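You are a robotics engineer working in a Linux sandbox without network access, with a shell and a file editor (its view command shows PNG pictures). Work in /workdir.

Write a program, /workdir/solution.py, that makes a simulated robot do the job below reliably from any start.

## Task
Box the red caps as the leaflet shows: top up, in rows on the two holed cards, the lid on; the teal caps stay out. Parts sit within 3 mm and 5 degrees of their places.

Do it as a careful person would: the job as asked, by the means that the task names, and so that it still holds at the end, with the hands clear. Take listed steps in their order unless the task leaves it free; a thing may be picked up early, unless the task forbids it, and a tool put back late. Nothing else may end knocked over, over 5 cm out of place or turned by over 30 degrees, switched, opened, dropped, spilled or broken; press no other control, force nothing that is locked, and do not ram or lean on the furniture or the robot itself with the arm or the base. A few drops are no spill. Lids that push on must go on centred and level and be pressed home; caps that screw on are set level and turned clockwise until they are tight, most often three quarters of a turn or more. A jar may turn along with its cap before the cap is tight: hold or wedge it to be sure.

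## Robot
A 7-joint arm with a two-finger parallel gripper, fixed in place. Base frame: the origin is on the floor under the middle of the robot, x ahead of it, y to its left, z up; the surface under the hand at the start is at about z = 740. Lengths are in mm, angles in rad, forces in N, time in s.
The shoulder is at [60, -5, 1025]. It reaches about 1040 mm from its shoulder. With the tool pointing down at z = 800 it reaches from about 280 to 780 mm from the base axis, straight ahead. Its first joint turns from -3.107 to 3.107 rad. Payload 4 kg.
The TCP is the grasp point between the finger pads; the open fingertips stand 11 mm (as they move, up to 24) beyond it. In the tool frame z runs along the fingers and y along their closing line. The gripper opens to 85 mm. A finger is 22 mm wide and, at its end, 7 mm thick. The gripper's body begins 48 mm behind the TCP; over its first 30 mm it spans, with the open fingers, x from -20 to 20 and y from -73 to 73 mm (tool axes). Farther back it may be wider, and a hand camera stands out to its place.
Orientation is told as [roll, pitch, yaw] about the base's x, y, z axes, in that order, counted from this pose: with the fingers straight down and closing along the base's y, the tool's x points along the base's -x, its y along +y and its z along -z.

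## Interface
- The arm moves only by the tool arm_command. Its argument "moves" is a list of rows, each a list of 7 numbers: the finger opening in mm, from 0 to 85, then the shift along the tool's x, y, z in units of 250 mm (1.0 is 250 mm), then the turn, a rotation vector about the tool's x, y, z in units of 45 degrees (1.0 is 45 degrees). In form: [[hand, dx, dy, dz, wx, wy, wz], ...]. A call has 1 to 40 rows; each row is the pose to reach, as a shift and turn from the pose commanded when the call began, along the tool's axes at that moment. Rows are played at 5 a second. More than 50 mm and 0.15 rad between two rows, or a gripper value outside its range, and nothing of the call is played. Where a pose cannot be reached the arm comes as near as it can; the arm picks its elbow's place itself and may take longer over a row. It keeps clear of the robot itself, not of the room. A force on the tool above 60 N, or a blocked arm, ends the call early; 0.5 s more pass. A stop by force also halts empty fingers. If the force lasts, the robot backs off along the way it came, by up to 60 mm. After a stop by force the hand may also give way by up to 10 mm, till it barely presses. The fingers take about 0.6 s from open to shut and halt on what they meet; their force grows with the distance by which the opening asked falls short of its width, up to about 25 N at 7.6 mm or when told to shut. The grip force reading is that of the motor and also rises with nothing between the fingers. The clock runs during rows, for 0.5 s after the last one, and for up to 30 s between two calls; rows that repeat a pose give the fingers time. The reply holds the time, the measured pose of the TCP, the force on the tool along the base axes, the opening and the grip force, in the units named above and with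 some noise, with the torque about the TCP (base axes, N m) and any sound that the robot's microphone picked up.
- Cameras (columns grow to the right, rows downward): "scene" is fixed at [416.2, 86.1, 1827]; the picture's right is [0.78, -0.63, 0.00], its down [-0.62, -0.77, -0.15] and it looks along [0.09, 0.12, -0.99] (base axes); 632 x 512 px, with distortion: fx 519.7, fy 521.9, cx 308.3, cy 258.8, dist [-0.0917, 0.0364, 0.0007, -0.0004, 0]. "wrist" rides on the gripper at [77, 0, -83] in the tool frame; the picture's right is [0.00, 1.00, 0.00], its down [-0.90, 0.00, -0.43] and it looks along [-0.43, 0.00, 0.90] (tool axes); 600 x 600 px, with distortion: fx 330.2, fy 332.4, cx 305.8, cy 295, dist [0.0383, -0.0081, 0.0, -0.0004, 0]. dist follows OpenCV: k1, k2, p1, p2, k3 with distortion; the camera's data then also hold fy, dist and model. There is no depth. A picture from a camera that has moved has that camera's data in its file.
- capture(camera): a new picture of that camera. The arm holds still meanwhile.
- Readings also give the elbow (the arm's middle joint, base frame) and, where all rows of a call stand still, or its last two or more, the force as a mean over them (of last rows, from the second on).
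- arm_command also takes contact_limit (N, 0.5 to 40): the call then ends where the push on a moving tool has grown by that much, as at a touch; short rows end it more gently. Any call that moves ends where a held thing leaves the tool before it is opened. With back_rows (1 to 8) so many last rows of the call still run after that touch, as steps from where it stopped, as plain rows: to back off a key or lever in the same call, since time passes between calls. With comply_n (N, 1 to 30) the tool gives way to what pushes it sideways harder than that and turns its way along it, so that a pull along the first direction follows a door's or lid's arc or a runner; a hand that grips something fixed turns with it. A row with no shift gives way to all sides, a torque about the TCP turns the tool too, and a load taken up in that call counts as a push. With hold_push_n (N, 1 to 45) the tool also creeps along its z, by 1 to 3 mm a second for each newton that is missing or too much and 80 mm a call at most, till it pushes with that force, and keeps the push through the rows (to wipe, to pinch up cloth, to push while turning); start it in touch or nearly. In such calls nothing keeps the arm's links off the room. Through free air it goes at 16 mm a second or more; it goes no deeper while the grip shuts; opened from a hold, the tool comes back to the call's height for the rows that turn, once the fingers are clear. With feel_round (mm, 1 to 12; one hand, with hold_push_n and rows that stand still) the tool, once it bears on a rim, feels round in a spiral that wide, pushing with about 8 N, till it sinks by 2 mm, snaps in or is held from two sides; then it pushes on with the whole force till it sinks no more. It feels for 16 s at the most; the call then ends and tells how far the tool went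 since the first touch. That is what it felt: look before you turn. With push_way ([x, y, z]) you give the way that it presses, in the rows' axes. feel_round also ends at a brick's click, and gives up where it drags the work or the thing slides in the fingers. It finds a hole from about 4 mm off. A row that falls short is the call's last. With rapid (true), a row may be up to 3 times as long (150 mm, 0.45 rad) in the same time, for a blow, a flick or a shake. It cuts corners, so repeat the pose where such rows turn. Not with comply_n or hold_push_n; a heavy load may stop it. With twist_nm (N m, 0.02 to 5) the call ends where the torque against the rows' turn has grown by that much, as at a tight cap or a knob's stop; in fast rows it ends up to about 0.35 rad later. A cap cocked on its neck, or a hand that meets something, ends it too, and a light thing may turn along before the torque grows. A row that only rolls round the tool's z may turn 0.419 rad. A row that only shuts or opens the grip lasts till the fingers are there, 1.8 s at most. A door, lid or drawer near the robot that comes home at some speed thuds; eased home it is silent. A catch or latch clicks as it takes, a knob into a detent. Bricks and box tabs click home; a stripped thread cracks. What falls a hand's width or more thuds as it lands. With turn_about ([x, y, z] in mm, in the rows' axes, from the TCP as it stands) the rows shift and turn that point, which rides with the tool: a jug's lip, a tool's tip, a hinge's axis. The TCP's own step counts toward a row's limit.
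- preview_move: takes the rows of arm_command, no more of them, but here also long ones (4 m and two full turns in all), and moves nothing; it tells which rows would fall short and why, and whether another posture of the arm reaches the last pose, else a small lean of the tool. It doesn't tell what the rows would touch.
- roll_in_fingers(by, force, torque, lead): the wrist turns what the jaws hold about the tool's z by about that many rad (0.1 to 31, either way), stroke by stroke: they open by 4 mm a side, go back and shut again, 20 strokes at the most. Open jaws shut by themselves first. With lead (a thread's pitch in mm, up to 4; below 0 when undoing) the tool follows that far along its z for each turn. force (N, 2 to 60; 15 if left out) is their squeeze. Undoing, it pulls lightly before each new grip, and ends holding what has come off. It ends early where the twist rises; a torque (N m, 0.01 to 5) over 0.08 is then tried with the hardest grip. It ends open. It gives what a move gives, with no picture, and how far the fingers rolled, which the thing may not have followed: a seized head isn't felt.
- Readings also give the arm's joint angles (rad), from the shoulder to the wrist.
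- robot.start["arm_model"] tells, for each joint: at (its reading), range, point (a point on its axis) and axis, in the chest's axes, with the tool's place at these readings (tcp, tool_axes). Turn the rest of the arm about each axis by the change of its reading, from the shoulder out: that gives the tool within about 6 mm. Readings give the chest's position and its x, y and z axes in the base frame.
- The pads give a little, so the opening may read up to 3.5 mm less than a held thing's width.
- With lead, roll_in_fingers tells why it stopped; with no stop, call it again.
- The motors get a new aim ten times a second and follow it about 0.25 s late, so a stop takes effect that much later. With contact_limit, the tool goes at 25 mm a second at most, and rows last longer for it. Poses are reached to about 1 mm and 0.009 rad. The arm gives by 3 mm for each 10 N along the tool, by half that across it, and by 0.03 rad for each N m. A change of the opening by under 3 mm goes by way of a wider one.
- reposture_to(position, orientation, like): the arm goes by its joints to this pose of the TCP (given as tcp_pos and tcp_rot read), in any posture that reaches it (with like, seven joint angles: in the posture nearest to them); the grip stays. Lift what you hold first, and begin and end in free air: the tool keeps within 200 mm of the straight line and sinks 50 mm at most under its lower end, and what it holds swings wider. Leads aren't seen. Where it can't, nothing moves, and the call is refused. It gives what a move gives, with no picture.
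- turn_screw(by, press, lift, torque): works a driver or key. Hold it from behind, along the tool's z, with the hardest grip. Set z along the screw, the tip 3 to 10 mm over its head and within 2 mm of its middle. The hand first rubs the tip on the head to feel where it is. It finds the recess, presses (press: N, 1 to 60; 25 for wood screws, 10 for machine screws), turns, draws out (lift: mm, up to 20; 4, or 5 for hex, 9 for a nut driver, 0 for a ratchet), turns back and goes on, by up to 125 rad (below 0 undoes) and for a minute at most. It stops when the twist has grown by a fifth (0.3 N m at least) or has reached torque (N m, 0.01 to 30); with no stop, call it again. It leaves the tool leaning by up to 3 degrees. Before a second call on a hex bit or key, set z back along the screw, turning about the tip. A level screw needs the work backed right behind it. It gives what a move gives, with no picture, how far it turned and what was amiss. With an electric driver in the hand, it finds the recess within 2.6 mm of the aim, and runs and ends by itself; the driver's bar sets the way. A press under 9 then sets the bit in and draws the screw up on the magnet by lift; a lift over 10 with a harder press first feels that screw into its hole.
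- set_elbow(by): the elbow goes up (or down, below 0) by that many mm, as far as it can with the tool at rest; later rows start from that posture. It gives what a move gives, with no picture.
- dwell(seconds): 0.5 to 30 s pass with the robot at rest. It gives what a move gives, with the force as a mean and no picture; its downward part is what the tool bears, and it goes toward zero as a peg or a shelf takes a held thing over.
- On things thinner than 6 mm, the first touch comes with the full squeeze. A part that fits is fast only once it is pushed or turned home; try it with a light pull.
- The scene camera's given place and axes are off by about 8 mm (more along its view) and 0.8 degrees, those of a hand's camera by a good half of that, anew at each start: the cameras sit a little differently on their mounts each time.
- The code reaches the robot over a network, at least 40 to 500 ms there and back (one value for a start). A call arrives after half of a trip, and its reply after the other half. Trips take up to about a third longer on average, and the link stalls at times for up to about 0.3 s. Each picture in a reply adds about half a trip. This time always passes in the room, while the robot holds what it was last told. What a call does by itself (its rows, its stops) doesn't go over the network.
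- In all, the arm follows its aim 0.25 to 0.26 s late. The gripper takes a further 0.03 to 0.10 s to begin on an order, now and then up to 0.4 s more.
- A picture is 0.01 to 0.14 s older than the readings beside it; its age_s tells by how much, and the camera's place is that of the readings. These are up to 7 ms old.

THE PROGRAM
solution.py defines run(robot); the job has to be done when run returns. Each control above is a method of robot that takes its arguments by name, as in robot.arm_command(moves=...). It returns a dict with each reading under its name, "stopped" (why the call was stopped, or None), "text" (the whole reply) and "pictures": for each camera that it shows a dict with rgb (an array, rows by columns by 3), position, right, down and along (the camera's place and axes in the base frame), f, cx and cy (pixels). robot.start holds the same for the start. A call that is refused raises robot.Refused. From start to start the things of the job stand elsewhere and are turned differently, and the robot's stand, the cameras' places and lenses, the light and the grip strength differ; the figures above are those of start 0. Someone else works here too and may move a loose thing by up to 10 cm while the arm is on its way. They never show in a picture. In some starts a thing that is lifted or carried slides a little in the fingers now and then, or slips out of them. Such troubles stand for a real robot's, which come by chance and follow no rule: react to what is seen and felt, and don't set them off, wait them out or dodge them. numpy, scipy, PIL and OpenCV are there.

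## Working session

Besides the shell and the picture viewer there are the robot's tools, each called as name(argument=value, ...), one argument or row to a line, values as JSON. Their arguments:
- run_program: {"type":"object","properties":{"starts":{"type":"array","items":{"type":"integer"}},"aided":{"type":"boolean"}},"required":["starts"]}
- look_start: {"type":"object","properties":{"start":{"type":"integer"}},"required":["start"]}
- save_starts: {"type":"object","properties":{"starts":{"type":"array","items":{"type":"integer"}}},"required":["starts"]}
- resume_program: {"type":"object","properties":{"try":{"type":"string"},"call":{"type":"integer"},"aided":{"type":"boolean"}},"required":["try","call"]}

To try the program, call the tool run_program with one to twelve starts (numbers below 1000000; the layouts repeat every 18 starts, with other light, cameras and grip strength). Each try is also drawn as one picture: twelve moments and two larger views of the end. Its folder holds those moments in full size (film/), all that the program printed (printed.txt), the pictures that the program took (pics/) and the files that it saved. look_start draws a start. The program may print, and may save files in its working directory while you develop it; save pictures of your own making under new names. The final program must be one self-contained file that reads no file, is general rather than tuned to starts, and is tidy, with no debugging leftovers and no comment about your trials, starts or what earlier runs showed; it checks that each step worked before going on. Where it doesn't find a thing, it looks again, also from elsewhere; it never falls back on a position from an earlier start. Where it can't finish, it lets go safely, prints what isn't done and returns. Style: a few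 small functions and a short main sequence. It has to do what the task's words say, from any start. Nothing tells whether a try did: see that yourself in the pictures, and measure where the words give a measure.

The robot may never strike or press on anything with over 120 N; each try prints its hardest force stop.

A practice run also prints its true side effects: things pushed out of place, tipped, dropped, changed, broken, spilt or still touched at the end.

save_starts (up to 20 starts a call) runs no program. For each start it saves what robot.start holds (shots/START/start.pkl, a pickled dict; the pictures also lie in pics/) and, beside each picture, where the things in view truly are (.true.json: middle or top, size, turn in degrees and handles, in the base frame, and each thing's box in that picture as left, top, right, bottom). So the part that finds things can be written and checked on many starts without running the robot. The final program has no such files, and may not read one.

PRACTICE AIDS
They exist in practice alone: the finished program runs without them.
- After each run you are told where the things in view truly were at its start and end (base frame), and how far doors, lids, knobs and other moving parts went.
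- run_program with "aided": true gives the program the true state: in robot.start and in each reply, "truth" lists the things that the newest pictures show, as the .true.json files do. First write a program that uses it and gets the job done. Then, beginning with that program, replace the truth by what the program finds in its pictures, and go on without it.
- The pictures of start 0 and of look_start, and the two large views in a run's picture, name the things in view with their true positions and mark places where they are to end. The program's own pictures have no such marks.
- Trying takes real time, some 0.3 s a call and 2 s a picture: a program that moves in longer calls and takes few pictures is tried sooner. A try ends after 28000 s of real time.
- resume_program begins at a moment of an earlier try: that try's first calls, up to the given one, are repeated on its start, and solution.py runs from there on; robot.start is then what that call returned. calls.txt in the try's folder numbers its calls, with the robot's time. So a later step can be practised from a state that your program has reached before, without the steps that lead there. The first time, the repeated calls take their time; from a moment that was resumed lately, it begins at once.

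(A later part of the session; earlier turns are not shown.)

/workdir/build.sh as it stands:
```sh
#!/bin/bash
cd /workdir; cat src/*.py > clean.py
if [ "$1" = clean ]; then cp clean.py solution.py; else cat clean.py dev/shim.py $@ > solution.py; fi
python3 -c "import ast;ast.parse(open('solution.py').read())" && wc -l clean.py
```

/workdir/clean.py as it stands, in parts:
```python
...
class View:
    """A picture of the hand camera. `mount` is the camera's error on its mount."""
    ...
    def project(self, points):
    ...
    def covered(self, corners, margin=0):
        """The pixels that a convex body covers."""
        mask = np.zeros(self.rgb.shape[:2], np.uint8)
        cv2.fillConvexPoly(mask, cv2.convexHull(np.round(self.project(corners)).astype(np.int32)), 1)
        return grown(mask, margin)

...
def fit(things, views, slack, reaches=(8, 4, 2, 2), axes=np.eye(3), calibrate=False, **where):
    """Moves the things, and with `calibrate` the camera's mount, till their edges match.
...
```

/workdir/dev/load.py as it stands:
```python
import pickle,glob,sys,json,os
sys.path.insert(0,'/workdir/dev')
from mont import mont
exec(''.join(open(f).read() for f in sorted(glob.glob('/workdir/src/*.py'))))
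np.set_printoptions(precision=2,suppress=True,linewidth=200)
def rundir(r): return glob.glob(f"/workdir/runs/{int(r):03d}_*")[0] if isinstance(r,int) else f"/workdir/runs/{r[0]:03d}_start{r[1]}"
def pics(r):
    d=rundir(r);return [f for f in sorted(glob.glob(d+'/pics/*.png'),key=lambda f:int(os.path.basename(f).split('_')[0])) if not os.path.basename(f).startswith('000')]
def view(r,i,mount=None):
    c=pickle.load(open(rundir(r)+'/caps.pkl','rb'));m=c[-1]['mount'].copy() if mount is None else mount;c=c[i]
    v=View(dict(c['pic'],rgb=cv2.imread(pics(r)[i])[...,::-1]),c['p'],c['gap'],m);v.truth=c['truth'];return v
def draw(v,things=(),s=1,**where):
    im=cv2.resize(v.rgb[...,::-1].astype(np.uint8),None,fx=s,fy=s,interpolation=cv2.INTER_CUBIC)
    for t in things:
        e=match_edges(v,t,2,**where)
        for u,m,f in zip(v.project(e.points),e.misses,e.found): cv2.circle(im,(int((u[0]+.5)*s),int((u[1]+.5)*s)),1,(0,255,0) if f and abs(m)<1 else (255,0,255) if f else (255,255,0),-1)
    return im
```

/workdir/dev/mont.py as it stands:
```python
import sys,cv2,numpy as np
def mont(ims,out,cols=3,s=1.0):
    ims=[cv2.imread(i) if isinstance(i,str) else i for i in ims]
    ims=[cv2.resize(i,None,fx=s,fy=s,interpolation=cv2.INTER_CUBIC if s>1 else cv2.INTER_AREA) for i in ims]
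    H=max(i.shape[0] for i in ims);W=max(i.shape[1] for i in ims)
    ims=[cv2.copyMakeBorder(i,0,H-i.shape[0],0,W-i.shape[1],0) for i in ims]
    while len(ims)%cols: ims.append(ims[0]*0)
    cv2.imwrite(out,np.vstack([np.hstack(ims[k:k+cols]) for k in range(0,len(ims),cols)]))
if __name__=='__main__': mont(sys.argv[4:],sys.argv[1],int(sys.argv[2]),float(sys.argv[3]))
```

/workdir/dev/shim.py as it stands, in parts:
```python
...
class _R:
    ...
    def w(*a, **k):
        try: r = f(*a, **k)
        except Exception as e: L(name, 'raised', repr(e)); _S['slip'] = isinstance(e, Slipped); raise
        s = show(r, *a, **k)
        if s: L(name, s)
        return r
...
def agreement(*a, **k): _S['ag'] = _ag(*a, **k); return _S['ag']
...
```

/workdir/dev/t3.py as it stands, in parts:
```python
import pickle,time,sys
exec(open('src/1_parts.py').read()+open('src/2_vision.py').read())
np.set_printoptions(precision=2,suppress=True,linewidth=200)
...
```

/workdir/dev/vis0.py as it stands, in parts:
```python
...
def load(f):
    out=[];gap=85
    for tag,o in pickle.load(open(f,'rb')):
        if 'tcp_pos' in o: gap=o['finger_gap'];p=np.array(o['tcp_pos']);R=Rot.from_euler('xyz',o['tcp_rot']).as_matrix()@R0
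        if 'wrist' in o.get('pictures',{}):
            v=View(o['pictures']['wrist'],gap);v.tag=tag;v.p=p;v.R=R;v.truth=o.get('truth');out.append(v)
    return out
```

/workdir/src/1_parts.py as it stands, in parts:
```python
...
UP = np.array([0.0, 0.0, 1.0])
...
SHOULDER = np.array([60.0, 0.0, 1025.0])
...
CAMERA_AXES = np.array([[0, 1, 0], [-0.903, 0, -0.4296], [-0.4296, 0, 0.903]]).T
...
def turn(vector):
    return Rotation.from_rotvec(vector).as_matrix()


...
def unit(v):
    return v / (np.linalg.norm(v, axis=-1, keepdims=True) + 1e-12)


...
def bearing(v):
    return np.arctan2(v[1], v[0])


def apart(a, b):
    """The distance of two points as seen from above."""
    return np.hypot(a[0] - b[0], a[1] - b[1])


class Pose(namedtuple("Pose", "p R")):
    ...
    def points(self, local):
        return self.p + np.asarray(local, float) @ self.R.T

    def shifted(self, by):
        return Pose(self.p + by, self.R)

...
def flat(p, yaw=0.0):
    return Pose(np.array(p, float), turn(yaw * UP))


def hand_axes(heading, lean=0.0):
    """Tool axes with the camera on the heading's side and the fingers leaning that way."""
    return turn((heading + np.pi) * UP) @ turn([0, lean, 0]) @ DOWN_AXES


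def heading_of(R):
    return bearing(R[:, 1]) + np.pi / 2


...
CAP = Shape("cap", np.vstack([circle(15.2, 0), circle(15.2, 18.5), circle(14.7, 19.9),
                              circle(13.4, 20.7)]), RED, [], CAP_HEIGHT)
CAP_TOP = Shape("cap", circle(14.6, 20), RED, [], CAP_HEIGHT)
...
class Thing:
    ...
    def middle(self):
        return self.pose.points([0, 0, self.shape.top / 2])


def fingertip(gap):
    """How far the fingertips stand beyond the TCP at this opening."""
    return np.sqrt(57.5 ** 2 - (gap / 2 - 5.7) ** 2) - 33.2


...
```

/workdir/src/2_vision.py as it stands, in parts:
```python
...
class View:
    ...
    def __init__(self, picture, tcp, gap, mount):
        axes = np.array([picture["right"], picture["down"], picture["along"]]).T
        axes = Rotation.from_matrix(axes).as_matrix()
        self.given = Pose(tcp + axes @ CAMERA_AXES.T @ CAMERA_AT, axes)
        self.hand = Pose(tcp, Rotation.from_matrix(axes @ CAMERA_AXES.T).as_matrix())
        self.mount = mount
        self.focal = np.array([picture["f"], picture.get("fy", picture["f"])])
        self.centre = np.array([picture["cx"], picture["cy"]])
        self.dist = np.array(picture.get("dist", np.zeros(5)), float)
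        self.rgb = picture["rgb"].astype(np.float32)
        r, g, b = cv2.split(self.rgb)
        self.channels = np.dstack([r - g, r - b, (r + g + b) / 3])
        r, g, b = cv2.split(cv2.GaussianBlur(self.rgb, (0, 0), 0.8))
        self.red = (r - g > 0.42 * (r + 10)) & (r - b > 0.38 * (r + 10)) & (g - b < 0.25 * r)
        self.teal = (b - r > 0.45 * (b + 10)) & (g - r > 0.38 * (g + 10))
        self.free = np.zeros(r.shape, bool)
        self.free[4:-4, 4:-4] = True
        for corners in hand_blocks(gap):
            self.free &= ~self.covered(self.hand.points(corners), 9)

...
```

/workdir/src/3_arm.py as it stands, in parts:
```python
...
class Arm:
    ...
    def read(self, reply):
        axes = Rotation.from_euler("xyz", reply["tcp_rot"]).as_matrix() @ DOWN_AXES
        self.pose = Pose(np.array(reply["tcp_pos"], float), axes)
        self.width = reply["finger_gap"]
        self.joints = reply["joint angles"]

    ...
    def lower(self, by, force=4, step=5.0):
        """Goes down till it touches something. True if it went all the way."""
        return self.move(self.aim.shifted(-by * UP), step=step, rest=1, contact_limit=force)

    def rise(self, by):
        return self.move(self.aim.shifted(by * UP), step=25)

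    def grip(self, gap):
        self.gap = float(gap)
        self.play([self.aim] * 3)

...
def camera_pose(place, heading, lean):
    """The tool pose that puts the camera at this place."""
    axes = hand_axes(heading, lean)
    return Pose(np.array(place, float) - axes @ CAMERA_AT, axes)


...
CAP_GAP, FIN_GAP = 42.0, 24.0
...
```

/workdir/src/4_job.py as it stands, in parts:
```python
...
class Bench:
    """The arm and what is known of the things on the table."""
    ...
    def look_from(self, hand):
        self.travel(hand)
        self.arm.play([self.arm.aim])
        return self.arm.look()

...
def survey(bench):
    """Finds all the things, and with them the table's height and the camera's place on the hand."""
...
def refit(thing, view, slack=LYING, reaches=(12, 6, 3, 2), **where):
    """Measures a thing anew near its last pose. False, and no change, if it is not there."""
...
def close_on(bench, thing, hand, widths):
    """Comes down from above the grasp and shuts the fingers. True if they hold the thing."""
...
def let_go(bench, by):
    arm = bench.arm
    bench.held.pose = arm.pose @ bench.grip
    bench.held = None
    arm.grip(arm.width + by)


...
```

```bash
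cd /workdir; grep -E "SEATED|set_down.*cap" runs/007_start4/dbg.txt | sed 's/\[ */[/g; s/  */ /g' | cut -c1-100 | paste - - ; for s in 4 7; do grep -B9 -A5 -E "set_down True err .* -3\.[0-9]\] cap" runs/007_start$s/dbg.txt | grep -vE "settle|carton|card" | sed 's/\[ */[/g; s/  */ /g' | cut -c1-150; done
```

```text
[74 161s] set_down True err [-0.6 0.9 0.4] cap	[78 166s] seat_cap SEATED 1 (-55.5, 26.0) off [-2. -1.9 7.3]
[97 200s] set_down True err [0.1 -0. -3.2] cap	[101 205s] seat_cap SEATED 2 (-20.5, 26.0) off [-2.3 -0.4 7.1]
[124 246s] set_down True err [0.3 -0.7 -3.2] cap	[128 251s] seat_cap SEATED 3 (20.5, 26.0) off [-1.9 -1. 7. ]
[149 288s] set_down True err [0.7 0.7 -0. ] cap	[153 293s] seat_cap SEATED 4 (55.5, 26.0) off [-1.3 -0. 7. ]
[173 329s] set_down True err [0.2 -0.2 -3.5] cap	[177 334s] seat_cap SEATED 5 (-55.5, -26.0) off [-1.4 -0.6 7.2]
[197 370s] set_down True err [1.1 -0.8 -3.3] cap	[201 375s] seat_cap SEATED 6 (-20.5, -26.0) off [-1.7 1. 7.1]
[223 414s] set_down True err [-1.9 -0.7 -2.9] cap	[227 419s] seat_cap SEATED 7 (20.5, -26.0) off [-1.5 -0.8 7. ]
[251 461s] set_down True err [-0.4 0.2 -0.2] cap	[255 466s] seat_cap SEATED 8 (55.5, -26.0) off [-1.1 0.4 6.9]
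[351 627s] set_down True err [-0.1 0.7 -3.1] cap	[355 632s] seat_cap SEATED 9 (-55.5, 26.0) off [-2.8 0.3 30.7]
[373 665s] set_down True err [-0.5 -0.1 -3.5] cap	[377 671s] seat_cap SEATED 10 (-20.5, 26.0) off [-3.6 -0.4 30.6]
[395 703s] set_down True err [0.8 0.9 -3.5] cap	[399 708s] seat_cap SEATED 11 (20.5, 26.0) off [-3.7 0.4 30.5]
[422 747s] set_down True err [0.2 0.1 -0.7] cap	[426 752s] seat_cap SEATED 12 (55.5, 26.0) off [-2.5 0.5 30.5]
[444 784s] set_down True err [-0.4 0.9 -3.8] cap	[448 789s] seat_cap SEATED 13 (-55.5, -26.0) off [-2.8 -0.7 30.7]
[476 844s] set_down True err [0.1 -0.6 -3.8] cap	[480 848s] seat_cap SEATED 14 (-20.5, -26.0) off [-3.5 0.6 30.7]
[510 905s] set_down True err [0.6 0.6 0.1] cap	[514 910s] seat_cap SEATED 15 (20.5, -26.0) off [-2.3 0.2 30.6]
[540 962s] set_down True err [-0.4 0.4 -0.8] cap	[544 967s] seat_cap SEATED 16 (55.5, -26.0) off [-3.4 -0.3 30.5]
[89 185s] pic 15 [592.4 250.8 848. ] q [0.5 0.8 0.1 1.2 -0.1 1.1 1.1]
[89 185s] refit cap True ag 0.87 [592.2 249.4 810.6] r[0.6 0.1 -3.4] true [592.0, 251.0, 824.0] -140.0 tilt 0
[89 185s] measure_grip [-1.3 0. 37.4] r[-179.2 0.2 90.6]
[97 200s] set_down True err [0.1 -0. -3.2] cap
[101 205s] pic 16 [565.6 230.9 877.4] q [0.5 0.7 0.1 1.3 -0.1 1.1 1.2]
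[101 205s] refit cap True ag 0.89 [594.6 284.7 747. ] r[0.1 0.2 -92.7] true [595.0, 285.0, 757.0] -140.0 tilt 0
[101 205s] seat_cap SEATED 2 (-20.5, 26.0) off [-2.3 -0.4 7.1]
[105 213s] pic 17 [458. 209.2 825.9] q [0.7 0.6 0.4 1.8 -0.3 0.8 0.3]
--
[112 226s] pic 18 [590.8 240.3 847.4] q [0.5 0.8 0.1 1.3 -0.1 1.1 1.1]
[112 226s] refit cap True ag 0.88 [590.8 240.2 808.8] r[0.3 -0.9 60.5] true [591.0, 242.0, 823.0] -84.0 tilt 0
[112 226s] measure_grip [0.1 -0.1 38.6] r[-179.5 1.1 26.3]
[124 246s] set_down True err [0.3 -0.7 -3.2] cap
[128 251s] pic 19 [565.9 228.8 880.8] q [0.5 0.7 0.1 1.3 -0.1 1.1 1.2]
[128 251s] refit cap True ag 0.92 [592.2 243.5 746.7] r[0.1 0.2 -92.7] true [593.0, 243.0, 757.0] -84.0 tilt 0
[128 251s] seat_cap SEATED 3 (20.5, 26.0) off [-1.9 -1. 7. ]
[132 258s] pic 20 [377.3 338.8 824.8] q [0.9 0.6 0.1 1.8 -0.1 0.8 0.8]
--
[164 313s] refit cap True ag 0.87 [542.1 254.5 810.7] r[0.8 -0.1 -1.7] true [542.0, 256.0, 824.0] 126.0 tilt 0
[164 313s] measure_grip [-1.6 0.1 37.4] r[-179.3 0.1 88.8]
[173 329s] STOP stopped in row 7: the force on the tool changed by as much as was aske [544.3, 322.5, 780.7] F [-0.5, 0.0, 1.0] gap 29.1
[173 329s] set_down True err [0.2 -0.2 -3.5] cap
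[177 334s] pic 25 [565.8 226.2 882.1] q [0.5 0.7 0.1 1.3 -0.1 1.1 1.1]
[177 334s] refit cap True ag 0.89 [543.2 322. 746.8] r[0.1 0.2 -92.3] true [543.0, 322.0, 757.0] 126.0 tilt 0
[177 334s] seat_cap SEATED 5 (-55.5, -26.0) off [-1.4 -0.6 7.2]
[181 341s] pic 26 [338.5 140.2 826.7] q [0.5 0.4 0. 2.3 -0. 0.5 1.1]
--
[188 354s] pic 27 [543.6 257.7 847.1] q [0.5 0.8 0.1 1.4 -0.1 1. 1.1]
[188 354s] refit cap True ag 0.85 [543.3 255.9 808.6] r[1.1 0.1 1.7]
[188 354s] measure_grip [-1.7 -0.2 38.5] r[-178.8 -0. 85.8]
[197 370s] set_down True err [1.1 -0.8 -3.3] cap
[201 375s] pic 28 [566.9 228.7 879.4] q [0.5 0.7 0.1 1.3 -0.1 1.1 1.1]
[201 375s] refit cap True ag 0.82 [543.3 286.9 746.6] r[0.1 0.2 -92.4]
[201 375s] seat_cap SEATED 6 (-20.5, -26.0) off [-1.7 1. 7.1]
[205 382s] pic 29 [412.9 7.9 829.5] q [0.1 0.4 0.1 2.1 -0.1 0.6 1.6]
--
[343 613s] pic 43 [589.8 251.4 847.4] q [0.3 0.9 -0.3 1.2 0.3 1.1 0.9]
[343 613s] refit cap True ag 0.85 [589.7 249.8 808.1] r[1.7 -0.3 7.8] true [590.0, 251.0, 822.0] -173.0 tilt 0
[343 613s] measure_grip [-1.6 -0.1 39.3] r[-178.3 0.3 79.4]
[351 627s] set_down True err [-0.1 0.7 -3.1] cap
[355 632s] pic 44 [562.6 228.1 880.2] q [0.2 0.8 -0.3 1.3 0.3 1.1 0.9]
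[355 632s] refit cap True ag 0.93 [595. 320.6 770.4] r[-0. 0.1 -93.2] true [596.0, 321.0, 780.0] -173.0 tilt 0
[355 632s] seat_cap SEATED 9 (-55.5, 26.0) off [-2.8 0.3 30.7]
[359 640s] pic 45 [413.3 585.3 824.9] q [0.9 1.1 -0.3 0.7 0.3 1.4 0.4]
--
[366 653s] pic 46 [591.2 251.6 848.1] q [0.3 0.9 -0.3 1.2 0.3 1.1 0.9]
[366 653s] refit cap True ag 0.90 [591. 250.4 808.4] r[1.5 -0.3 6.8] true [591.0, 252.0, 822.0] -42.0 tilt 0
[366 653s] measure_grip [-1.3 -0.1 39.7] r[-178.7 0.3 80. ]
[373 665s] set_down True err [-0.5 -0.1 -3.5] cap
[377 671s] pic 47 [563.5 228.2 884.1] q [0.2 0.7 -0.3 1.3 0.3 1.1 0.9]
[377 671s] refit cap True ag 0.92 [593.7 286.4 770.2] r[-0. 0.1 -93.2] true [594.0, 286.0, 780.0] -42.0 tilt 0
[377 671s] seat_cap SEATED 10 (-20.5, 26.0) off [-3.6 -0.4 30.6]
[381 678s] pic 48 [626.4 -91.1 826.7] q [-0.3 0.9 -0.3 1.3 0.3 1. 1.5]
--
[387 690s] pic 49 [592.5 240.6 848.7] q [0.3 0.9 -0.3 1.2 0.3 1.1 0.9]
[387 690s] refit cap True ag 0.90 [592.4 240. 810.2] r[1.1 0.1 -5.6] true [593.0, 242.0, 823.0] -155.0 tilt 0
[387 690s] measure_grip [-0.7 -0.1 38.5] r[-179. -0. 92.4]
[395 703s] set_down True err [0.8 0.9 -3.5] cap
[399 708s] pic 50 [563.3 228.8 881.2] q [0.2 0.8 -0.3 1.3 0.3 1.1 0.9]
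[399 708s] refit cap True ag 0.82 [592.7 246.5 770.3] r[-0. 0.1 -92.9] true [593.0, 246.0, 780.0] -155.0 tilt 0
[399 708s] seat_cap SEATED 11 (20.5, 26.0) off [-3.7 0.4 30.5]
[403 715s] pic 51 [457.2 -109.6 826.9] q [-0.5 0.6 -0.3 1.9 0.3 0.7 1.5]
--
[436 770s] pic 55 [539.8 256.5 846.3] q [0.3 0.8 -0.3 1.4 0.3 1. 0.8]
[436 770s] refit cap True ag 0.90 [539.9 256.2 808.1] r[1.2 0.1 -5.5] true [540.0, 258.0, 822.0] -55.0 tilt 0
[436 770s] measure_grip [-0.1 0. 38.2] r[-178.6 -0.2 92.7]
[444 784s] set_down True err [-0.4 0.9 -3.8] cap
[448 789s] pic 56 [564.3 231.4 882.4] q [0.2 0.8 -0.3 1.3 0.3 1.1 0.9]
[448 789s] refit cap True ag 0.93 [544.1 325.3 770.3] r[-0. 0.1 -93. ] true [544.0, 326.0, 780.0] -55.0 tilt 0
[448 789s] seat_cap SEATED 13 (-55.5, -26.0) off [-2.8 -0.7 30.7]
[452 796s] pic 57 [488.7 633.8 823.2] q [0.8 1.2 -0.3 0.5 0.2 1.2 0.5]
--
[468 830s] pic 59 [542.7 258.7 847.4] q [0.3 0.8 -0.4 1.4 0.3 1. 0.8]
[468 830s] refit cap True ag 0.89 [542.8 257.9 810.9] r[0.5 0.5 -50.7] true [543.0, 260.0, 825.0] -136.0 tilt 0
[468 830s] measure_grip [-0.8 0. 36.5] r[-179.6 -0.5 137.7]
[476 844s] set_down True err [0.1 -0.6 -3.8] cap
[480 848s] pic 60 [565.8 232. 879.7] q [0.2 0.8 -0.4 1.3 0.3 1.1 0.9]
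[480 848s] refit cap True ag 0.82 [543.4 290.9 770.4] r[-0. 0.1 -93.1] true [543.0, 291.0, 780.0] -136.0 tilt 0
[480 848s] seat_cap SEATED 14 (-20.5, -26.0) off [-3.5 0.6 30.7]
[484 855s] pic 61 [555.8 558.9 817.7] q [0.7 1.2 -0.4 0.5 0.3 1.3 0.6]
[58 131s] pic 12 [597.4 176.8 847.1] q [0.4 0.8 0.2 1.3 -0.1 1. 1.3]
[58 131s] refit cap True ag 0.81 [597.5 175.9 809.2] r[0.5 -0.3 0.1] true [598.0, 177.0, 822.0] -69.0 tilt 0
[58 131s] measure_grip [-0.9 0.1 37.9] r[-179.5 0.2 86.8]
[63 141s] set_down True err [0.1 -0.4 -3.3] cap
[67 146s] pic 13 [570.9 155.6 879.9] q [0.4 0.7 0.2 1.4 -0.1 1. 1.3]
[67 146s] refit cap True ag 0.89 [602.7 243.8 747. ] r[-0.1 0.2 -93.9] true [603.0, 244.0, 757.0] -69.0 tilt 0
[67 146s] seat_cap SEATED 1 (-55.5, 26.0) off [-0.1 -1.1 6.8]
[71 152s] pic 14 [590. 7.5 827.3] q [0.1 0.7 0.2 1.5 -0.1 0.9 1.6]
--
[97 195s] pic 18 [598.2 167.5 848.7] q [0.4 0.8 0.2 1.4 -0.1 1. 1.3]
[97 195s] refit cap True ag 0.87 [598.3 166. 810.6] r[-0.2 0. 3.7] true [598.0, 168.0, 824.0] 167.0 tilt 0
[97 195s] measure_grip [-1.4 0.1 38.1] r[179.9 -0.1 82.7]
[101 203s] set_down True err [0.1 -0.4 -3.2] cap
[105 207s] pic 19 [572.1 155.3 880.1] q [0.4 0.7 0.2 1.4 -0.1 1. 1.3]
[105 207s] refit cap True ag 0.95 [598.4 168.1 746.6] r[-0.1 0.2 -93.9] true [599.0, 168.0, 757.0] 167.0 tilt 0
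[105 207s] seat_cap SEATED 3 (20.5, 26.0) off [-0.1 -0.7 6.6]
[109 213s] pic 20 [565.5 408.1 829.4] q [0.7 1. 0.2 0.9 -0.2 1.2 0.9]
--
[135 257s] pic 24 [547.6 180.8 847.7] q [0.4 0.7 0.2 1.5 -0.1 0.9 1.3]
[135 257s] refit cap True ag 0.86 [547.6 179.5 809.7] r[0.3 -0.1 5.4] true [548.0, 181.0, 823.0] -99.0 tilt 0
[135 257s] measure_grip [-1.3 -0.1 38. ] r[-179.6 -0.1 80.7]
[140 267s] set_down True err [0. 0.3 -3.1] cap
[144 272s] pic 25 [571.4 155.7 880.7] q [0.4 0.7 0.2 1.4 -0.1 1. 1.3]
[144 272s] refit cap True ag 0.90 [551.1 247.8 747.1] r[-0.1 0.2 -93.3] true [551.0, 248.0, 757.0] -98.0 tilt 0
[144 272s] seat_cap SEATED 5 (-55.5, -26.0) off [-0.4 0.5 6.9]
[148 277s] pic 26 [424.1 320.8 825.5] q [0.9 0.7 0.3 1.7 -0.2 0.8 0.5]
--
[154 288s] pic 27 [546.3 182.3 847.9] q [0.5 0.7 0.2 1.5 -0.1 0.9 1.3]
[154 288s] refit cap True ag 0.82 [546.5 181.2 810.1] r[0.3 -0.2 18. ] true [546.0, 183.0, 823.0] 150.0 tilt 0
[154 288s] measure_grip [-1.1 0.1 37.8] r[-179.7 0. 68.9]
[159 298s] set_down True err [0.1 -0. -3.2] cap
[163 302s] pic 28 [570.5 155.8 880.6] q [0.4 0.7 0.2 1.4 -0.1 1. 1.3]
[163 302s] refit cap True ag 0.87 [547.9 213.1 746.9] r[-0.1 0.2 -93.1] true [547.0, 213.0, 757.0] 150.0 tilt 0
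[163 302s] seat_cap SEATED 6 (-20.5, -26.0) off [-0.5 0.6 6.8]
[167 310s] pic 29 [471.2 332.5 824.7] q [0.6 0.8 -0.2 1.5 0.2 0.9 2. ]
--
[173 322s] pic 30 [544.9 171. 849.2] q [0.4 0.7 0.2 1.6 -0.1 0.9 1.3]
[173 322s] refit cap True ag 0.87 [545. 170.6 812.3] r[0.2 0.5 -83.5] true [545.0, 172.0, 825.0] 0.0 tilt 0
[173 322s] measure_grip [-0.5 0. 36.9] r[-179.9 -0.4 170.5]
[178 331s] set_down True err [0.7 0.1 -3.1] cap
[182 336s] pic 31 [571. 156. 881.2] q [0.4 0.7 0.2 1.4 -0.1 1. 1.3]
[182 336s] refit cap True ag 0.93 [545.8 172.7 746.9] r[-0.1 0.2 -93.1] true [546.0, 173.0, 757.0] 0.0 tilt 0
[182 336s] seat_cap SEATED 7 (20.5, -26.0) off [-1.3 1.1 6.7]
[186 342s] pic 32 [356.1 37.8 824.7] q [0.2 0.4 0.1 2.3 -0.1 0.5 1.5]
--
[233 423s] pic 39 [594.9 178.3 847.9] q [0.3 0.8 0. 1.3 -0. 1. 1.2]
[233 423s] refit cap True ag 0.87 [594.9 177.3 810.3] r[0.4 -0.1 1.3]
[233 423s] measure_grip [-0.8 0.1 37.6] r[-179.5 0. 85.1]
[237 430s] set_down True err [-0.2 -0.7 -3.8] cap
[241 435s] pic 40 [567.7 156. 879.8] q [0.3 0.7 0. 1.4 -0. 1. 1.2]
[241 435s] refit cap True ag 0.97 [600. 245.1 770.7] r[0. 0.2 -93.4] true [601.0, 245.0, 757.0] -69.0 tilt 0
[241 435s] seat_cap SEATED 9 (-55.5, 26.0) off [-0.8 -0.1 30.7]
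[245 441s] pic 41 [341.7 -40. 826.3] q [-0.1 0.4 0. 2.3 -0. 0.5 1.7]
--
[385 683s] pic 60 [546.1 171.3 849. ] q [0.2 0.7 -0.3 1.5 0.2 0.9 1. ]
[385 683s] refit cap True ag 0.89 [546.2 170.7 812.8] r[0.2 0.1 -11.8] true [546.0, 172.0, 826.0] 113.0 tilt 0
[385 683s] measure_grip [-0.7 0. 36.2] r[-179.9 -0.3 98.6]
[390 692s] set_down True err [0.1 -0.2 -3.4] cap
[394 697s] pic 61 [571.4 156.2 881.3] q [0.1 0.7 -0.3 1.4 0.2 1. 1. ]
[394 697s] refit cap True ag 0.84 [546.3 173.5 770.5] r[0. 0.2 -93.2] true [546.0, 173.0, 780.0] 113.0 tilt 0
[394 697s] seat_cap SEATED 15 (20.5, -26.0) off [-2.4 0.6 30.5]
[398 703s] pic 62 [679.6 520. 824.2] q [0.6 1.2 -0.2 0.6 0.1 1. 0.3]
```

```bash
cd /workdir; cat > /tmp/a.py <<'E'
exec(open('/workdir/dev/load.py').read())
ims=[]
for r,i,fitp,true in (((7,4),46,[591.0,250.4,808.4],[591,252,811.7]),((7,7),12,[597.5,175.9,809.2],[597.6,177.2,812]),((7,4),12,None,None)):
    v=view(r,i)
    if fitp is None:
        t=Thing(CAP,Pose(v.hand.p-35*UP,np.eye(3)));fit([t],[v],(4,1,2,.005,.05,.005),(16,8,4,2,2),axes=v.hand.R);fitp=t.pose.p;true=fitp
    for p in (fitp,true):
        t=Thing(CAP,flat(p));u=v.project(t.middle())*4
        im=draw(v,[t],4);ims.append(im[int(u[1])-230:int(u[1])+230,int(u[0])-220:int(u[0])+220])
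mont(ims[::2]+ims[1::2],'v/a.png',3)
E
python3 /tmp/a.py
```

```text
(no output)
```

View /workdir/v/a.png

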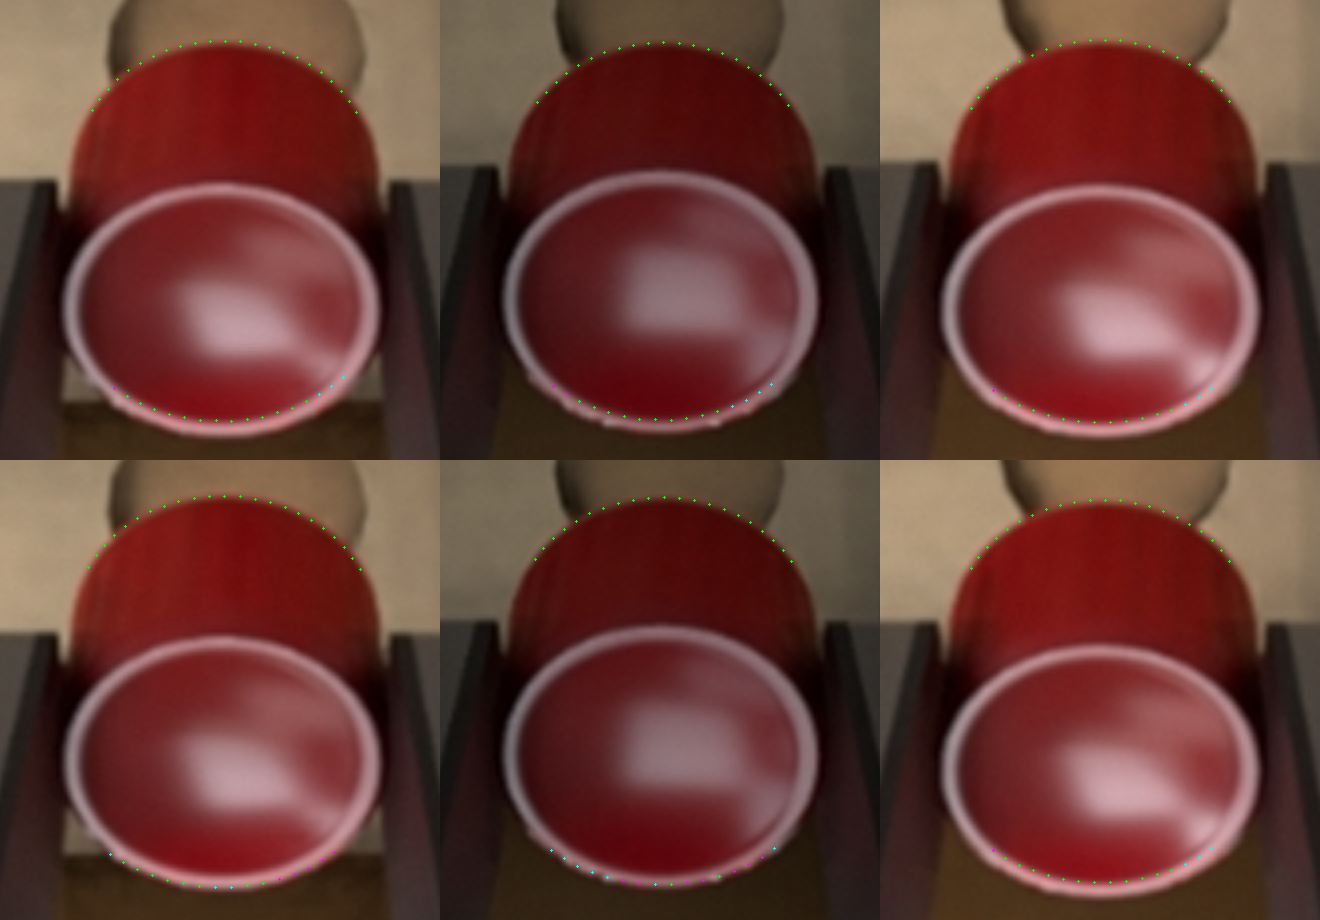

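```bash
cd /workdir; cat > dev/capset.py <<'E'
exec(open('/workdir/dev/load.py').read())
import re
# collect (run, index, kind, true centre)
S=[]
for d in sorted(glob.glob('/workdir/runs/00[67]_*')):
    r=(int(d.split('/')[-1][:3]),int(d.split('start')[-1]))
    c=pickle.load(open(d+'/caps.pkl','rb'));P=pics(r);m=c[-1]['mount']
    for i,x in enumerate(c):
        if i<8 or not x['truth']: continue
        caps=[np.array(t['centre']) for t in x['truth'] if t['name']=='drained cap']
        rec=dict(r=r,i=i,pic=x['pic'],p=x['p'],gap=x['gap'],m=m,f=P[i])
        if not caps: continue
        near=min(caps,key=lambda q:np.linalg.norm(q-x['p']))
        if 27<x['gap']<32 and np.linalg.norm(near-x['p'])<32 and r[0]==7: S.append(dict(rec,kind='held',true=[near]))
        elif 40<x['gap']<44 and apart(near,x['p'])<15: S.append(dict(rec,kind='hover',true=[near]))
        elif 33<x['gap']<38 and x['p'][2]>870:
            inn=[q for q in caps if q[2]>755.5]
            if inn: 
                z=max(q[2] for q in inn);S.append(dict(rec,kind='top',true=[q for q in inn if q[2]>z-3]))
pickle.dump(S,open('/tmp/capset.pkl','wb'))
print({k:sum(s['kind']==k for s in S) for k in ('held','hover','top')})
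E
python3 dev/capset.py
cat > /tmp/ev.py <<'E'
exec(open('/workdir/dev/load.py').read())
S=pickle.load(open('/tmp/capset.pkl','rb'))
def lin(x): return (x/255)**2.2
CH={
 'r-g':lambda r,g,b:r-g,
 'r-2g+b':lambda r,g,b:r-2*g+b,
 'lin':lambda r,g,b:400*(lin(r)-2*lin(g)+lin(b)),
 'lin.5':lambda r,g,b:300*np.sqrt(np.maximum(lin(r)-2*lin(g)+lin(b),-0.02)+0.04),
 'sq':lambda r,g,b:np.sqrt(np.maximum(r*r-2*g*g+b*b,-1000)+3000),
 'tanh':lambda r,g,b:80*np.tanh((r-2*g+b)/80),
}
rng=np.random.default_rng(0)
res={}
for s in S:
    if s['kind']=='top' and s['i']%2: continue
    v=View(dict(s['pic'],rgb=cv2.imread(s['f'])[...,::-1]),s['p'],s['gap'],s['m'])
    for name,f in CH.items():
        v.channels[...,0]=f(*cv2.split(v.rgb))
        for q in s['true']:
            z0=q[2]-10.4
            if s['kind']=='top': z0=746.7 if q[2]<765 else 770.3
            if s['kind']=='hover': z0=740 if q[2]<752 else 744
            p=np.array([q[0],q[1],z0]);t=Thing(CAP_TOP if s['kind']=='top' else CAP,flat(p+rng.normal(size=3)*[.7,.7,0]))
            if s['kind']=='held': fit([t],[v],(4,1,2,.005,.05,.005),(16,8,4,2,2),axes=v.hand.R)
            elif s['kind']=='hover': fit([t],[v],(20,20,1,1e-4,1e-4,1e-4),(12,6,3,2))
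            else: fit([t],[v],(5,5,.01,1e-4,1e-4,1e-4),(6,3,2))
            e=turn(-heading_of(v.hand.R)*UP)@(t.pose.p-p)
            res.setdefault((s['kind'],name),[]).append([*e,agreement(t,[v])])
for k,e in sorted(res.items()):
    e=np.array(e);print(k,len(e),'mean',e.mean(0),'sd',e.std(0)[:3],'max',np.abs(e).max(0)[:3],'minag',e[:,3].min().round(2))
E
time python3 /tmp/ev.py
```

```text
{'held': 92, 'hover': 143, 'top': 140}
('held', 'lin') 92 mean [ 0.94 -0.11  1.1   0.94] sd [0.4  0.32 0.45] max [1.89 0.81 2.24] minag 0.47
('held', 'lin.5') 92 mean [ 1.21 -0.11  1.49  1.  ] sd [0.36 0.31 0.44] max [2.04 0.78 2.59] minag 0.94
('held', 'r-2g+b') 92 mean [-0.04 -0.12  0.03  1.  ] sd [0.4  0.32 0.59] max [1.05 0.81 1.5 ] minag 0.94
('held', 'r-g') 92 mean [-0.27 -0.12 -0.53  0.97] sd [0.71 0.31 1.23] max [2.11 0.82 3.58] minag 0.79
('held', 'sq') 92 mean [ 1.14 -0.1   1.41  1.  ] sd [0.35 0.32 0.42] max [1.98 0.89 2.44] minag 0.94
('held', 'tanh') 92 mean [ 0.59 -0.13  0.86  1.  ] sd [0.36 0.32 0.42] max [1.43 0.79 1.77] minag 0.97
('hover', 'lin') 143 mean [-0.06  0.01  0.07  0.61] sd [0.85 0.4  0.21] max [5.33 1.3  0.66] minag 0.41
('hover', 'lin.5') 143 mean [ 0.23 -0.    0.62  0.71] sd [0.44 0.42 0.36] max [1.5  1.14 1.65] minag 0.51
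('hover', 'r-2g+b') 143 mean [-0.24 -0.02 -0.65  0.95] sd [0.34 0.33 0.29] max [0.93 0.92 1.52] minag 0.55
('hover', 'r-g') 143 mean [-0.24 -0.02 -0.65  0.96] sd [0.34 0.33 0.29] max [0.91 0.89 1.49] minag 0.61
('hover', 'sq') 143 mean [ 0.24 -0.01  0.66  0.73] sd [0.41 0.39 0.34] max [1.47 1.12 1.5 ] minag 0.52
('hover', 'tanh') 143 mean [0.1  0.01 0.47 0.97] sd [0.39 0.35 0.39] max [1.46 0.93 1.48] minag 0.72
('top', 'lin') 242 mean [-0.58  0.1  -0.    0.58] sd [0.74 0.95 0.  ] max [2.08 2.09 0.  ] minag 0.0
('top', 'lin.5') 242 mean [-0.61  0.11 -0.    0.63] sd [0.67 0.84 0.  ] max [2.61 1.9  0.  ] minag 0.0
('top', 'r-2g+b') 242 mean [-0.   -0.   -0.    0.84] sd [0.55 0.57 0.  ] max [2.48 1.39 0.  ] minag 0.0
('top', 'r-g') 242 mean [ 0.   -0.01 -0.    0.83] sd [0.55 0.57 0.  ] max [2.66 1.5  0.  ] minag 0.0
('top', 'sq') 242 mean [-0.61  0.09 -0.    0.63] sd [0.61 0.81 0.  ] max [2.09 1.9  0.  ] minag 0.0
('top', 'tanh') 242 mean [-0.11 -0.04  0.    0.64] sd [0.4  0.48 0.  ] max [1.56 2.94 0.  ] minag 0.0
real	1m23.219s
user	1m20.851s
sys	0m1.524s
```

```bash
cd /workdir; cat > /tmp/ev.py <<'E'
exec(open('/workdir/dev/load.py').read())
S=pickle.load(open('/tmp/capset.pkl','rb'))
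CH={
 'lin':lambda r,g,b:r-2*g+b,
 'tanh120':lambda r,g,b:120*np.tanh((r-2*g+b)/120),
 'tanh80':lambda r,g,b:120*np.tanh((r-2*g+b)/80),
}
rng=np.random.default_rng(0)
res={}
for s in S:
    if s['kind']=='top' and s['i']%2: continue
    v=View(dict(s['pic'],rgb=cv2.imread(s['f'])[...,::-1]),s['p'],s['gap'],s['m'])
    for name,f in CH.items():
        v.channels[...,0]=f(*cv2.split(v.rgb))
        P=[]
        for q in s['true']:
            z0=q[2]-10.4
            if s['kind']=='top': z0=746.7 if q[2]<765 else 770.3
            if s['kind']=='hover': z0=740 if q[2]<752 else 744
            P.append(np.array([q[0],q[1],z0]))
        for p in P:
          if s['kind']=='top':
              u=v.project(p+[0,0,21]).astype(int)
              if not v.red[u[1]-12:u[1]+12,u[0]-12:u[0]+12].any(): continue
          for mode in (('disc','full','fullmask','upper') if s['kind']=='top' else ('full','fixz') if s['kind']=='hover' else ('full',)):
            t=Thing(CAP_TOP if mode=='disc' else CAP,flat(p+rng.normal(size=3)*[.7,.7,0]));w={}
            if mode=='fullmask':
                w['mask']=np.ones((600,600),bool)
                for o in P:
                    if o is not p: w['mask']&=~v.covered(CAP.body+o,3)
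            if mode=='upper': w['mask']=v.covered(CAP_TOP.body+p,5)
            if s['kind']=='held': fit([t],[v],(4,1,2,.005,.05,.005),(16,8,4,2,2),axes=v.hand.R)
            elif s['kind']=='hover': fit([t],[v],(20,20,1 if mode=='full' else .01,1e-4,1e-4,1e-4),(12,6,3,2))
            else: fit([t],[v],(5,5,.01,1e-4,1e-4,1e-4),(6,3,2),**w)
            e=turn(-heading_of(v.hand.R)*UP)@(t.pose.p-p)
            res.setdefault((s['kind'],mode,name),[]).append([*e,agreement(t,[v],**w)])
for k,e in sorted(res.items()):
    e=np.array(e);print(k,len(e),'mean',e.mean(0),'sd',e.std(0)[:3],'max',np.abs(e).max(0)[:3],'ag pct',np.percentile(e[:,3],[0,2,10]))
E
time python3 /tmp/ev.py
```

```text
('held', 'full', 'lin') 92 mean [-0.04 -0.12  0.03  1.  ] sd [0.41 0.32 0.59] max [1.07 0.92 1.59] ag pct [0.92 0.97 1.  ]
('held', 'full', 'tanh120') 92 mean [ 0.31 -0.13  0.49  1.  ] sd [0.35 0.32 0.46] max [1.13 0.88 1.38] ag pct [0.95 0.97 1.  ]
('held', 'full', 'tanh80') 92 mean [ 0.58 -0.12  0.86  1.  ] sd [0.36 0.32 0.42] max [1.4  0.82 1.77] ag pct [0.97 1.   1.  ]
('hover', 'fixz', 'lin') 143 mean [ 0.1  -0.01 -0.    0.91] sd [0.34 0.32 0.  ] max [0.92 0.9  0.  ] ag pct [0.52 0.59 0.74]
('hover', 'fixz', 'tanh120') 143 mean [-0.06 -0.01 -0.    0.97] sd [0.32 0.34 0.  ] max [0.76 0.96 0.  ] ag pct [0.67 0.78 0.9 ]
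('hover', 'fixz', 'tanh80') 143 mean [-0.11  0.01  0.    1.  ] sd [0.34 0.35 0.  ] max [0.95 0.93 0.  ] ag pct [0.91 0.96 0.99]
('hover', 'full', 'lin') 143 mean [-0.24 -0.02 -0.65  0.94] sd [0.34 0.33 0.29] max [0.93 0.92 1.55] ag pct [0.56 0.68 0.83]
('hover', 'full', 'tanh120') 143 mean [-0.1  -0.01 -0.08  0.98] sd [0.35 0.34 0.33] max [0.98 0.94 1.3 ] ag pct [0.68 0.79 0.91]
('hover', 'full', 'tanh80') 143 mean [0.11 0.01 0.49 1.  ] sd [0.38 0.35 0.36] max [1.46 0.93 1.48] ag pct [0.9  0.97 0.99]
('top', 'disc', 'lin') 230 mean [-0.02  0.01 -0.    0.89] sd [0.53 0.57 0.  ] max [2.37 1.62 0.  ] ag pct [0.28 0.68 0.77]
('top', 'disc', 'tanh120') 230 mean [-0.02 -0.02  0.    0.86] sd [0.46 0.48 0.  ] max [1.56 1.31 0.  ] ag pct [0.38 0.63 0.72]
('top', 'disc', 'tanh80') 230 mean [-0.02 -0.05  0.    0.71] sd [0.42 0.43 0.  ] max [1.43 1.43 0.  ] ag pct [0.33 0.48 0.54]
('top', 'full', 'lin') 230 mean [ 0.01 -0.07 -0.    0.56] sd [0.73 0.78 0.  ] max [2.68 3.01 0.  ] ag pct [0.36 0.39 0.44]
('top', 'full', 'tanh120') 230 mean [-0.04  0.   -0.    0.72] sd [0.43 0.59 0.  ] max [1.43 2.61 0.  ] ag pct [0.35 0.46 0.56]
('top', 'full', 'tanh80') 230 mean [-0.15 -0.01 -0.    0.83] sd [0.41 0.54 0.  ] max [1.46 2.23 0.  ] ag pct [0.34 0.54 0.68]
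('top', 'fullmask', 'lin') 230 mean [-0.07 -0.   -0.    0.56] sd [0.77 0.83 0.  ] max [2.68 2.71 0.  ] ag pct [0.31 0.35 0.44]
('top', 'fullmask', 'tanh120') 230 mean [-0.04 -0.   -0.    0.73] sd [0.42 0.58 0.  ] max [1.18 2.61 0.  ] ag pct [0.35 0.41 0.56]
('top', 'fullmask', 'tanh80') 230 mean [-0.14 -0.01 -0.    0.85] sd [0.41 0.54 0.  ] max [1.38 2.23 0.  ] ag pct [0.3  0.55 0.69]
('top', 'upper', 'lin') 230 mean [ 0.05 -0.03 -0.    0.61] sd [0.77 0.77 0.  ] max [2.71 2.42 0.  ] ag pct [0.26 0.38 0.47]
('top', 'upper', 'tanh120') 230 mean [-0.   -0.   -0.    0.77] sd [0.42 0.58 0.  ] max [1.3 2.6 0. ] ag pct [0.4  0.49 0.58]
('top', 'upper', 'tanh80') 230 mean [-0.15 -0.   -0.    0.88] sd [0.42 0.52 0.  ] max [1.46 2.23 0.  ] ag pct [0.32 0.58 0.73]
real	1m31.007s
user	1m29.880s
sys	0m1.160s
```

```bash
cd /workdir; cat > /tmp/ev.py <<'E'
exec(open('/workdir/dev/load.py').read())
S=pickle.load(open('/tmp/capset.pkl','rb'))
out=[]
for s in S:
    if s['kind']!='top' or s['i']%2: continue
    v=View(dict(s['pic'],rgb=cv2.imread(s['f'])[...,::-1]),s['p'],s['gap'],s['m'])
    r,g,b=cv2.split(v.rgb);v.channels[...,0]=120*np.tanh((r-2*g+b)/80)
    for q in s['true']:
        p=np.array([q[0],q[1],746.7 if q[2]<765 else 770.3])
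        u=v.project(p+[0,0,21]).astype(int)
        if not v.red[u[1]-12:u[1]+12,u[0]-12:u[0]+12].any(): continue
        t=Thing(CAP,flat(p));fit([t],[v],(5,5,.01,1e-4,1e-4,1e-4),(6,3,2))
        a=agreement(t,[v]);e=apart(t.pose.p,p)
        if a<0.62 or e>1.5:
            im=draw(v,[t],3);im=cv2.copyMakeBorder(im,200,200,200,200,0)[u[1]*3+50:u[1]*3+350,u[0]*3+50:u[0]*3+350].copy()
            cv2.putText(im,f"{s['r']} {s['i']} z{p[2]:.0f} a{a:.2f} e{e:.1f}",(2,15),0,0.5,(255,255,255));out.append(im)
print(len(out));mont(out[:16],'v/a.png',4)
E
time python3 /tmp/ev.py
```

```text
12
real	0m8.354s
user	0m8.347s
sys	0m0.296s
```

View /workdir/v/a.png

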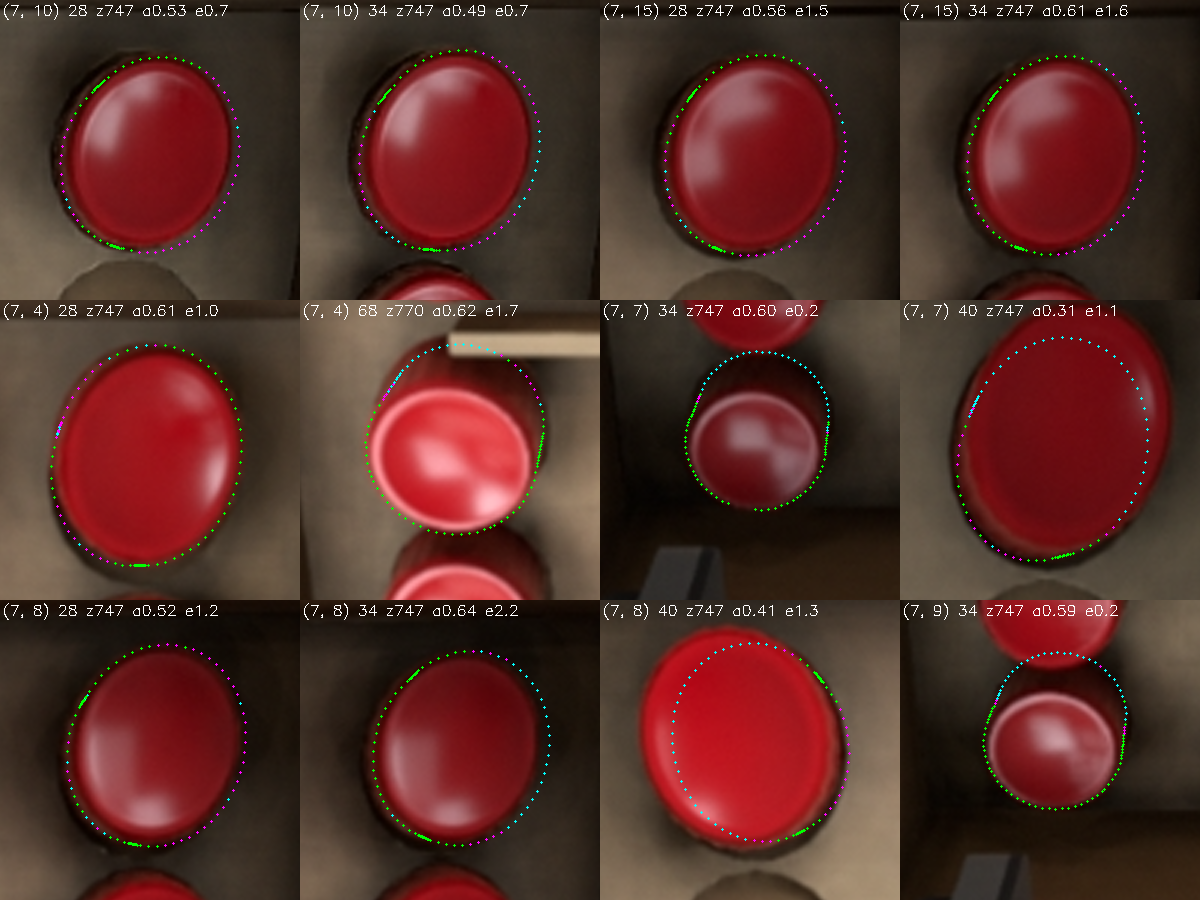

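```bash
cd /workdir; python3 - <<'E'
def sub(f,a,b):
    s=open(f).read(); assert a in s,(f,a); open(f,'w').write(s.replace(a,b))
sub('src/2_vision.py','np.dstack([r - g, r - b,','np.dstack([120 * np.tanh((r - 2 * g + b) / 100), r - b,')
E
cat > dev/x_flip.py <<'E'

def _job(robot):
    bench = Bench(robot); arm = bench.arm
    survey(bench)
    cap = min(bench.caps, key=lambda c: apart(c.pose.p, [454, 145]))
    for step in range(2):
        axis = cap.pose.R[:, 2]
        H = bearing(cap.pose.p - SHOULDER) - np.pi / 2
        if step: H = bearing(-axis)
        axes = hand_axes(H, np.radians(-25))
        pad = cap.middle() + 5.5 * (UP if abs(axis[2]) > 0.7 else -axis)
        hand = Pose(pad - axes[:, 2] * (fingertip(30.5) - 4.5), axes)
        arm.grip(CAP_GAP)
        bench.look_from(hand.shifted(50 * UP))
        if not close_on(bench, cap, hand, (26, 33)): return
        spot = np.array([450, 70, bench.table + (15.25 if step == 0 else 10.5)])
        axes = hand_axes(bearing(spot - SHOULDER) - np.pi / 2, np.radians(62))
        hand = Pose(spot - axes @ bench.grip.points([0, 0, 10.5]), axes)
        bench.look_from(hand.shifted(20 * UP))
        arm.lower(26, force=3, step=3)
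        let_go(bench, 10)
        arm.rise(60)
        for h, lean, d in ((0, 0.2, 170), (1.5, 0, 170), (-1.5, 0, 170), (0, 0.2, 400)):
            axes = hand_axes(h, lean)
            v = bench.look_from(camera_pose(cap.middle() - d * (axes @ CAMERA_AXES @ unit(np.array([0, -0.2, 1]))), h, lean))
            refit(cap, v, (20, 20, 1, .1, .1, .1))
_run = _job
E
./build.sh dev/x_flip.py
```

```text
929 clean.py
```

run_program(
  starts=[0],
  aided=true,
)

```text
start 0: the program ran to its end; ended at 175 s after 86 calls; force stops 0; side effects: none; picture: runs/008_start0/film.png
truly, at the start (base frame, mm): cap carton middle [578.0, 199.0, 767.0], turned -88.0 degrees; holed card middle [753.0, 420.0, 752.0], turned -90.0 degrees; drained cap middle [406.0, 285.0, 750.0], turned -3.0 degrees; drained cap middle [454.0, 145.0, 750.0], turned -42.0 degrees; drained cap middle [643.0, 440.0, 754.0], turned -115.0 degrees; drained cap middle [377.0, 349.0, 750.0], turned -172.0 degrees; drained cap middle [377.0, 475.0, 750.0], turned -73.0 degrees; drained cap middle [636.0, 561.0, 750.0], turned -30.0 degrees; drained cap middle [519.0, 506.0, 750.0], turned 137.0 degrees; drained cap middle [874.0, 419.0, 750.0], turned -174.0 degrees; holed card middle [747.0, 0.0, 752.0], turned -91.0 degrees; drained cap middle [617.0, -101.0, 754.0], turned 48.0 degrees; drained cap middle [375.0, -50.0, 750.0], turned -12.0 degrees; drained cap middle [453.0, -1.0, 750.0], turned -119.0 degrees; drained cap middle [379.0, 112.0, 750.0], turned 16.0 degrees; drained cap middle [411.0, -160.0, 750.0], turned 179.0 degrees
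truly, at the end (base frame, mm): cap carton middle [578.0, 199.0, 767.0], turned -88.0 degrees; holed card middle [753.0, 420.0, 752.0], turned -90.0 degrees; drained cap middle [406.0, 285.0, 750.0], turned -3.0 degrees; drained cap middle [450.0, 72.0, 750.0], turned 82.0 degrees; drained cap middle [643.0, 440.0, 754.0], turned -115.0 degrees; drained cap middle [377.0, 349.0, 750.0], turned -172.0 degrees; drained cap middle [377.0, 475.0, 750.0], turned -73.0 degrees; drained cap middle [636.0, 561.0, 750.0], turned -30.0 degrees; drained cap middle [519.0, 506.0, 750.0], turned 137.0 degrees; drained cap middle [874.0, 419.0, 750.0], turned -174.0 degrees; holed card middle [747.0, 0.0, 752.0], turned -91.0 degrees; drained cap middle [617.0, -101.0, 754.0], turned 48.0 degrees; drained cap middle [375.0, -50.0, 750.0], turned -12.0 degrees; drained cap middle [453.0, -1.0, 750.0], turned -119.0 degrees; drained cap middle [379.0, 112.0, 750.0], turned 16.0 degrees; drained cap middle [411.0, -160.0, 750.0], turned 179.0 degrees
```

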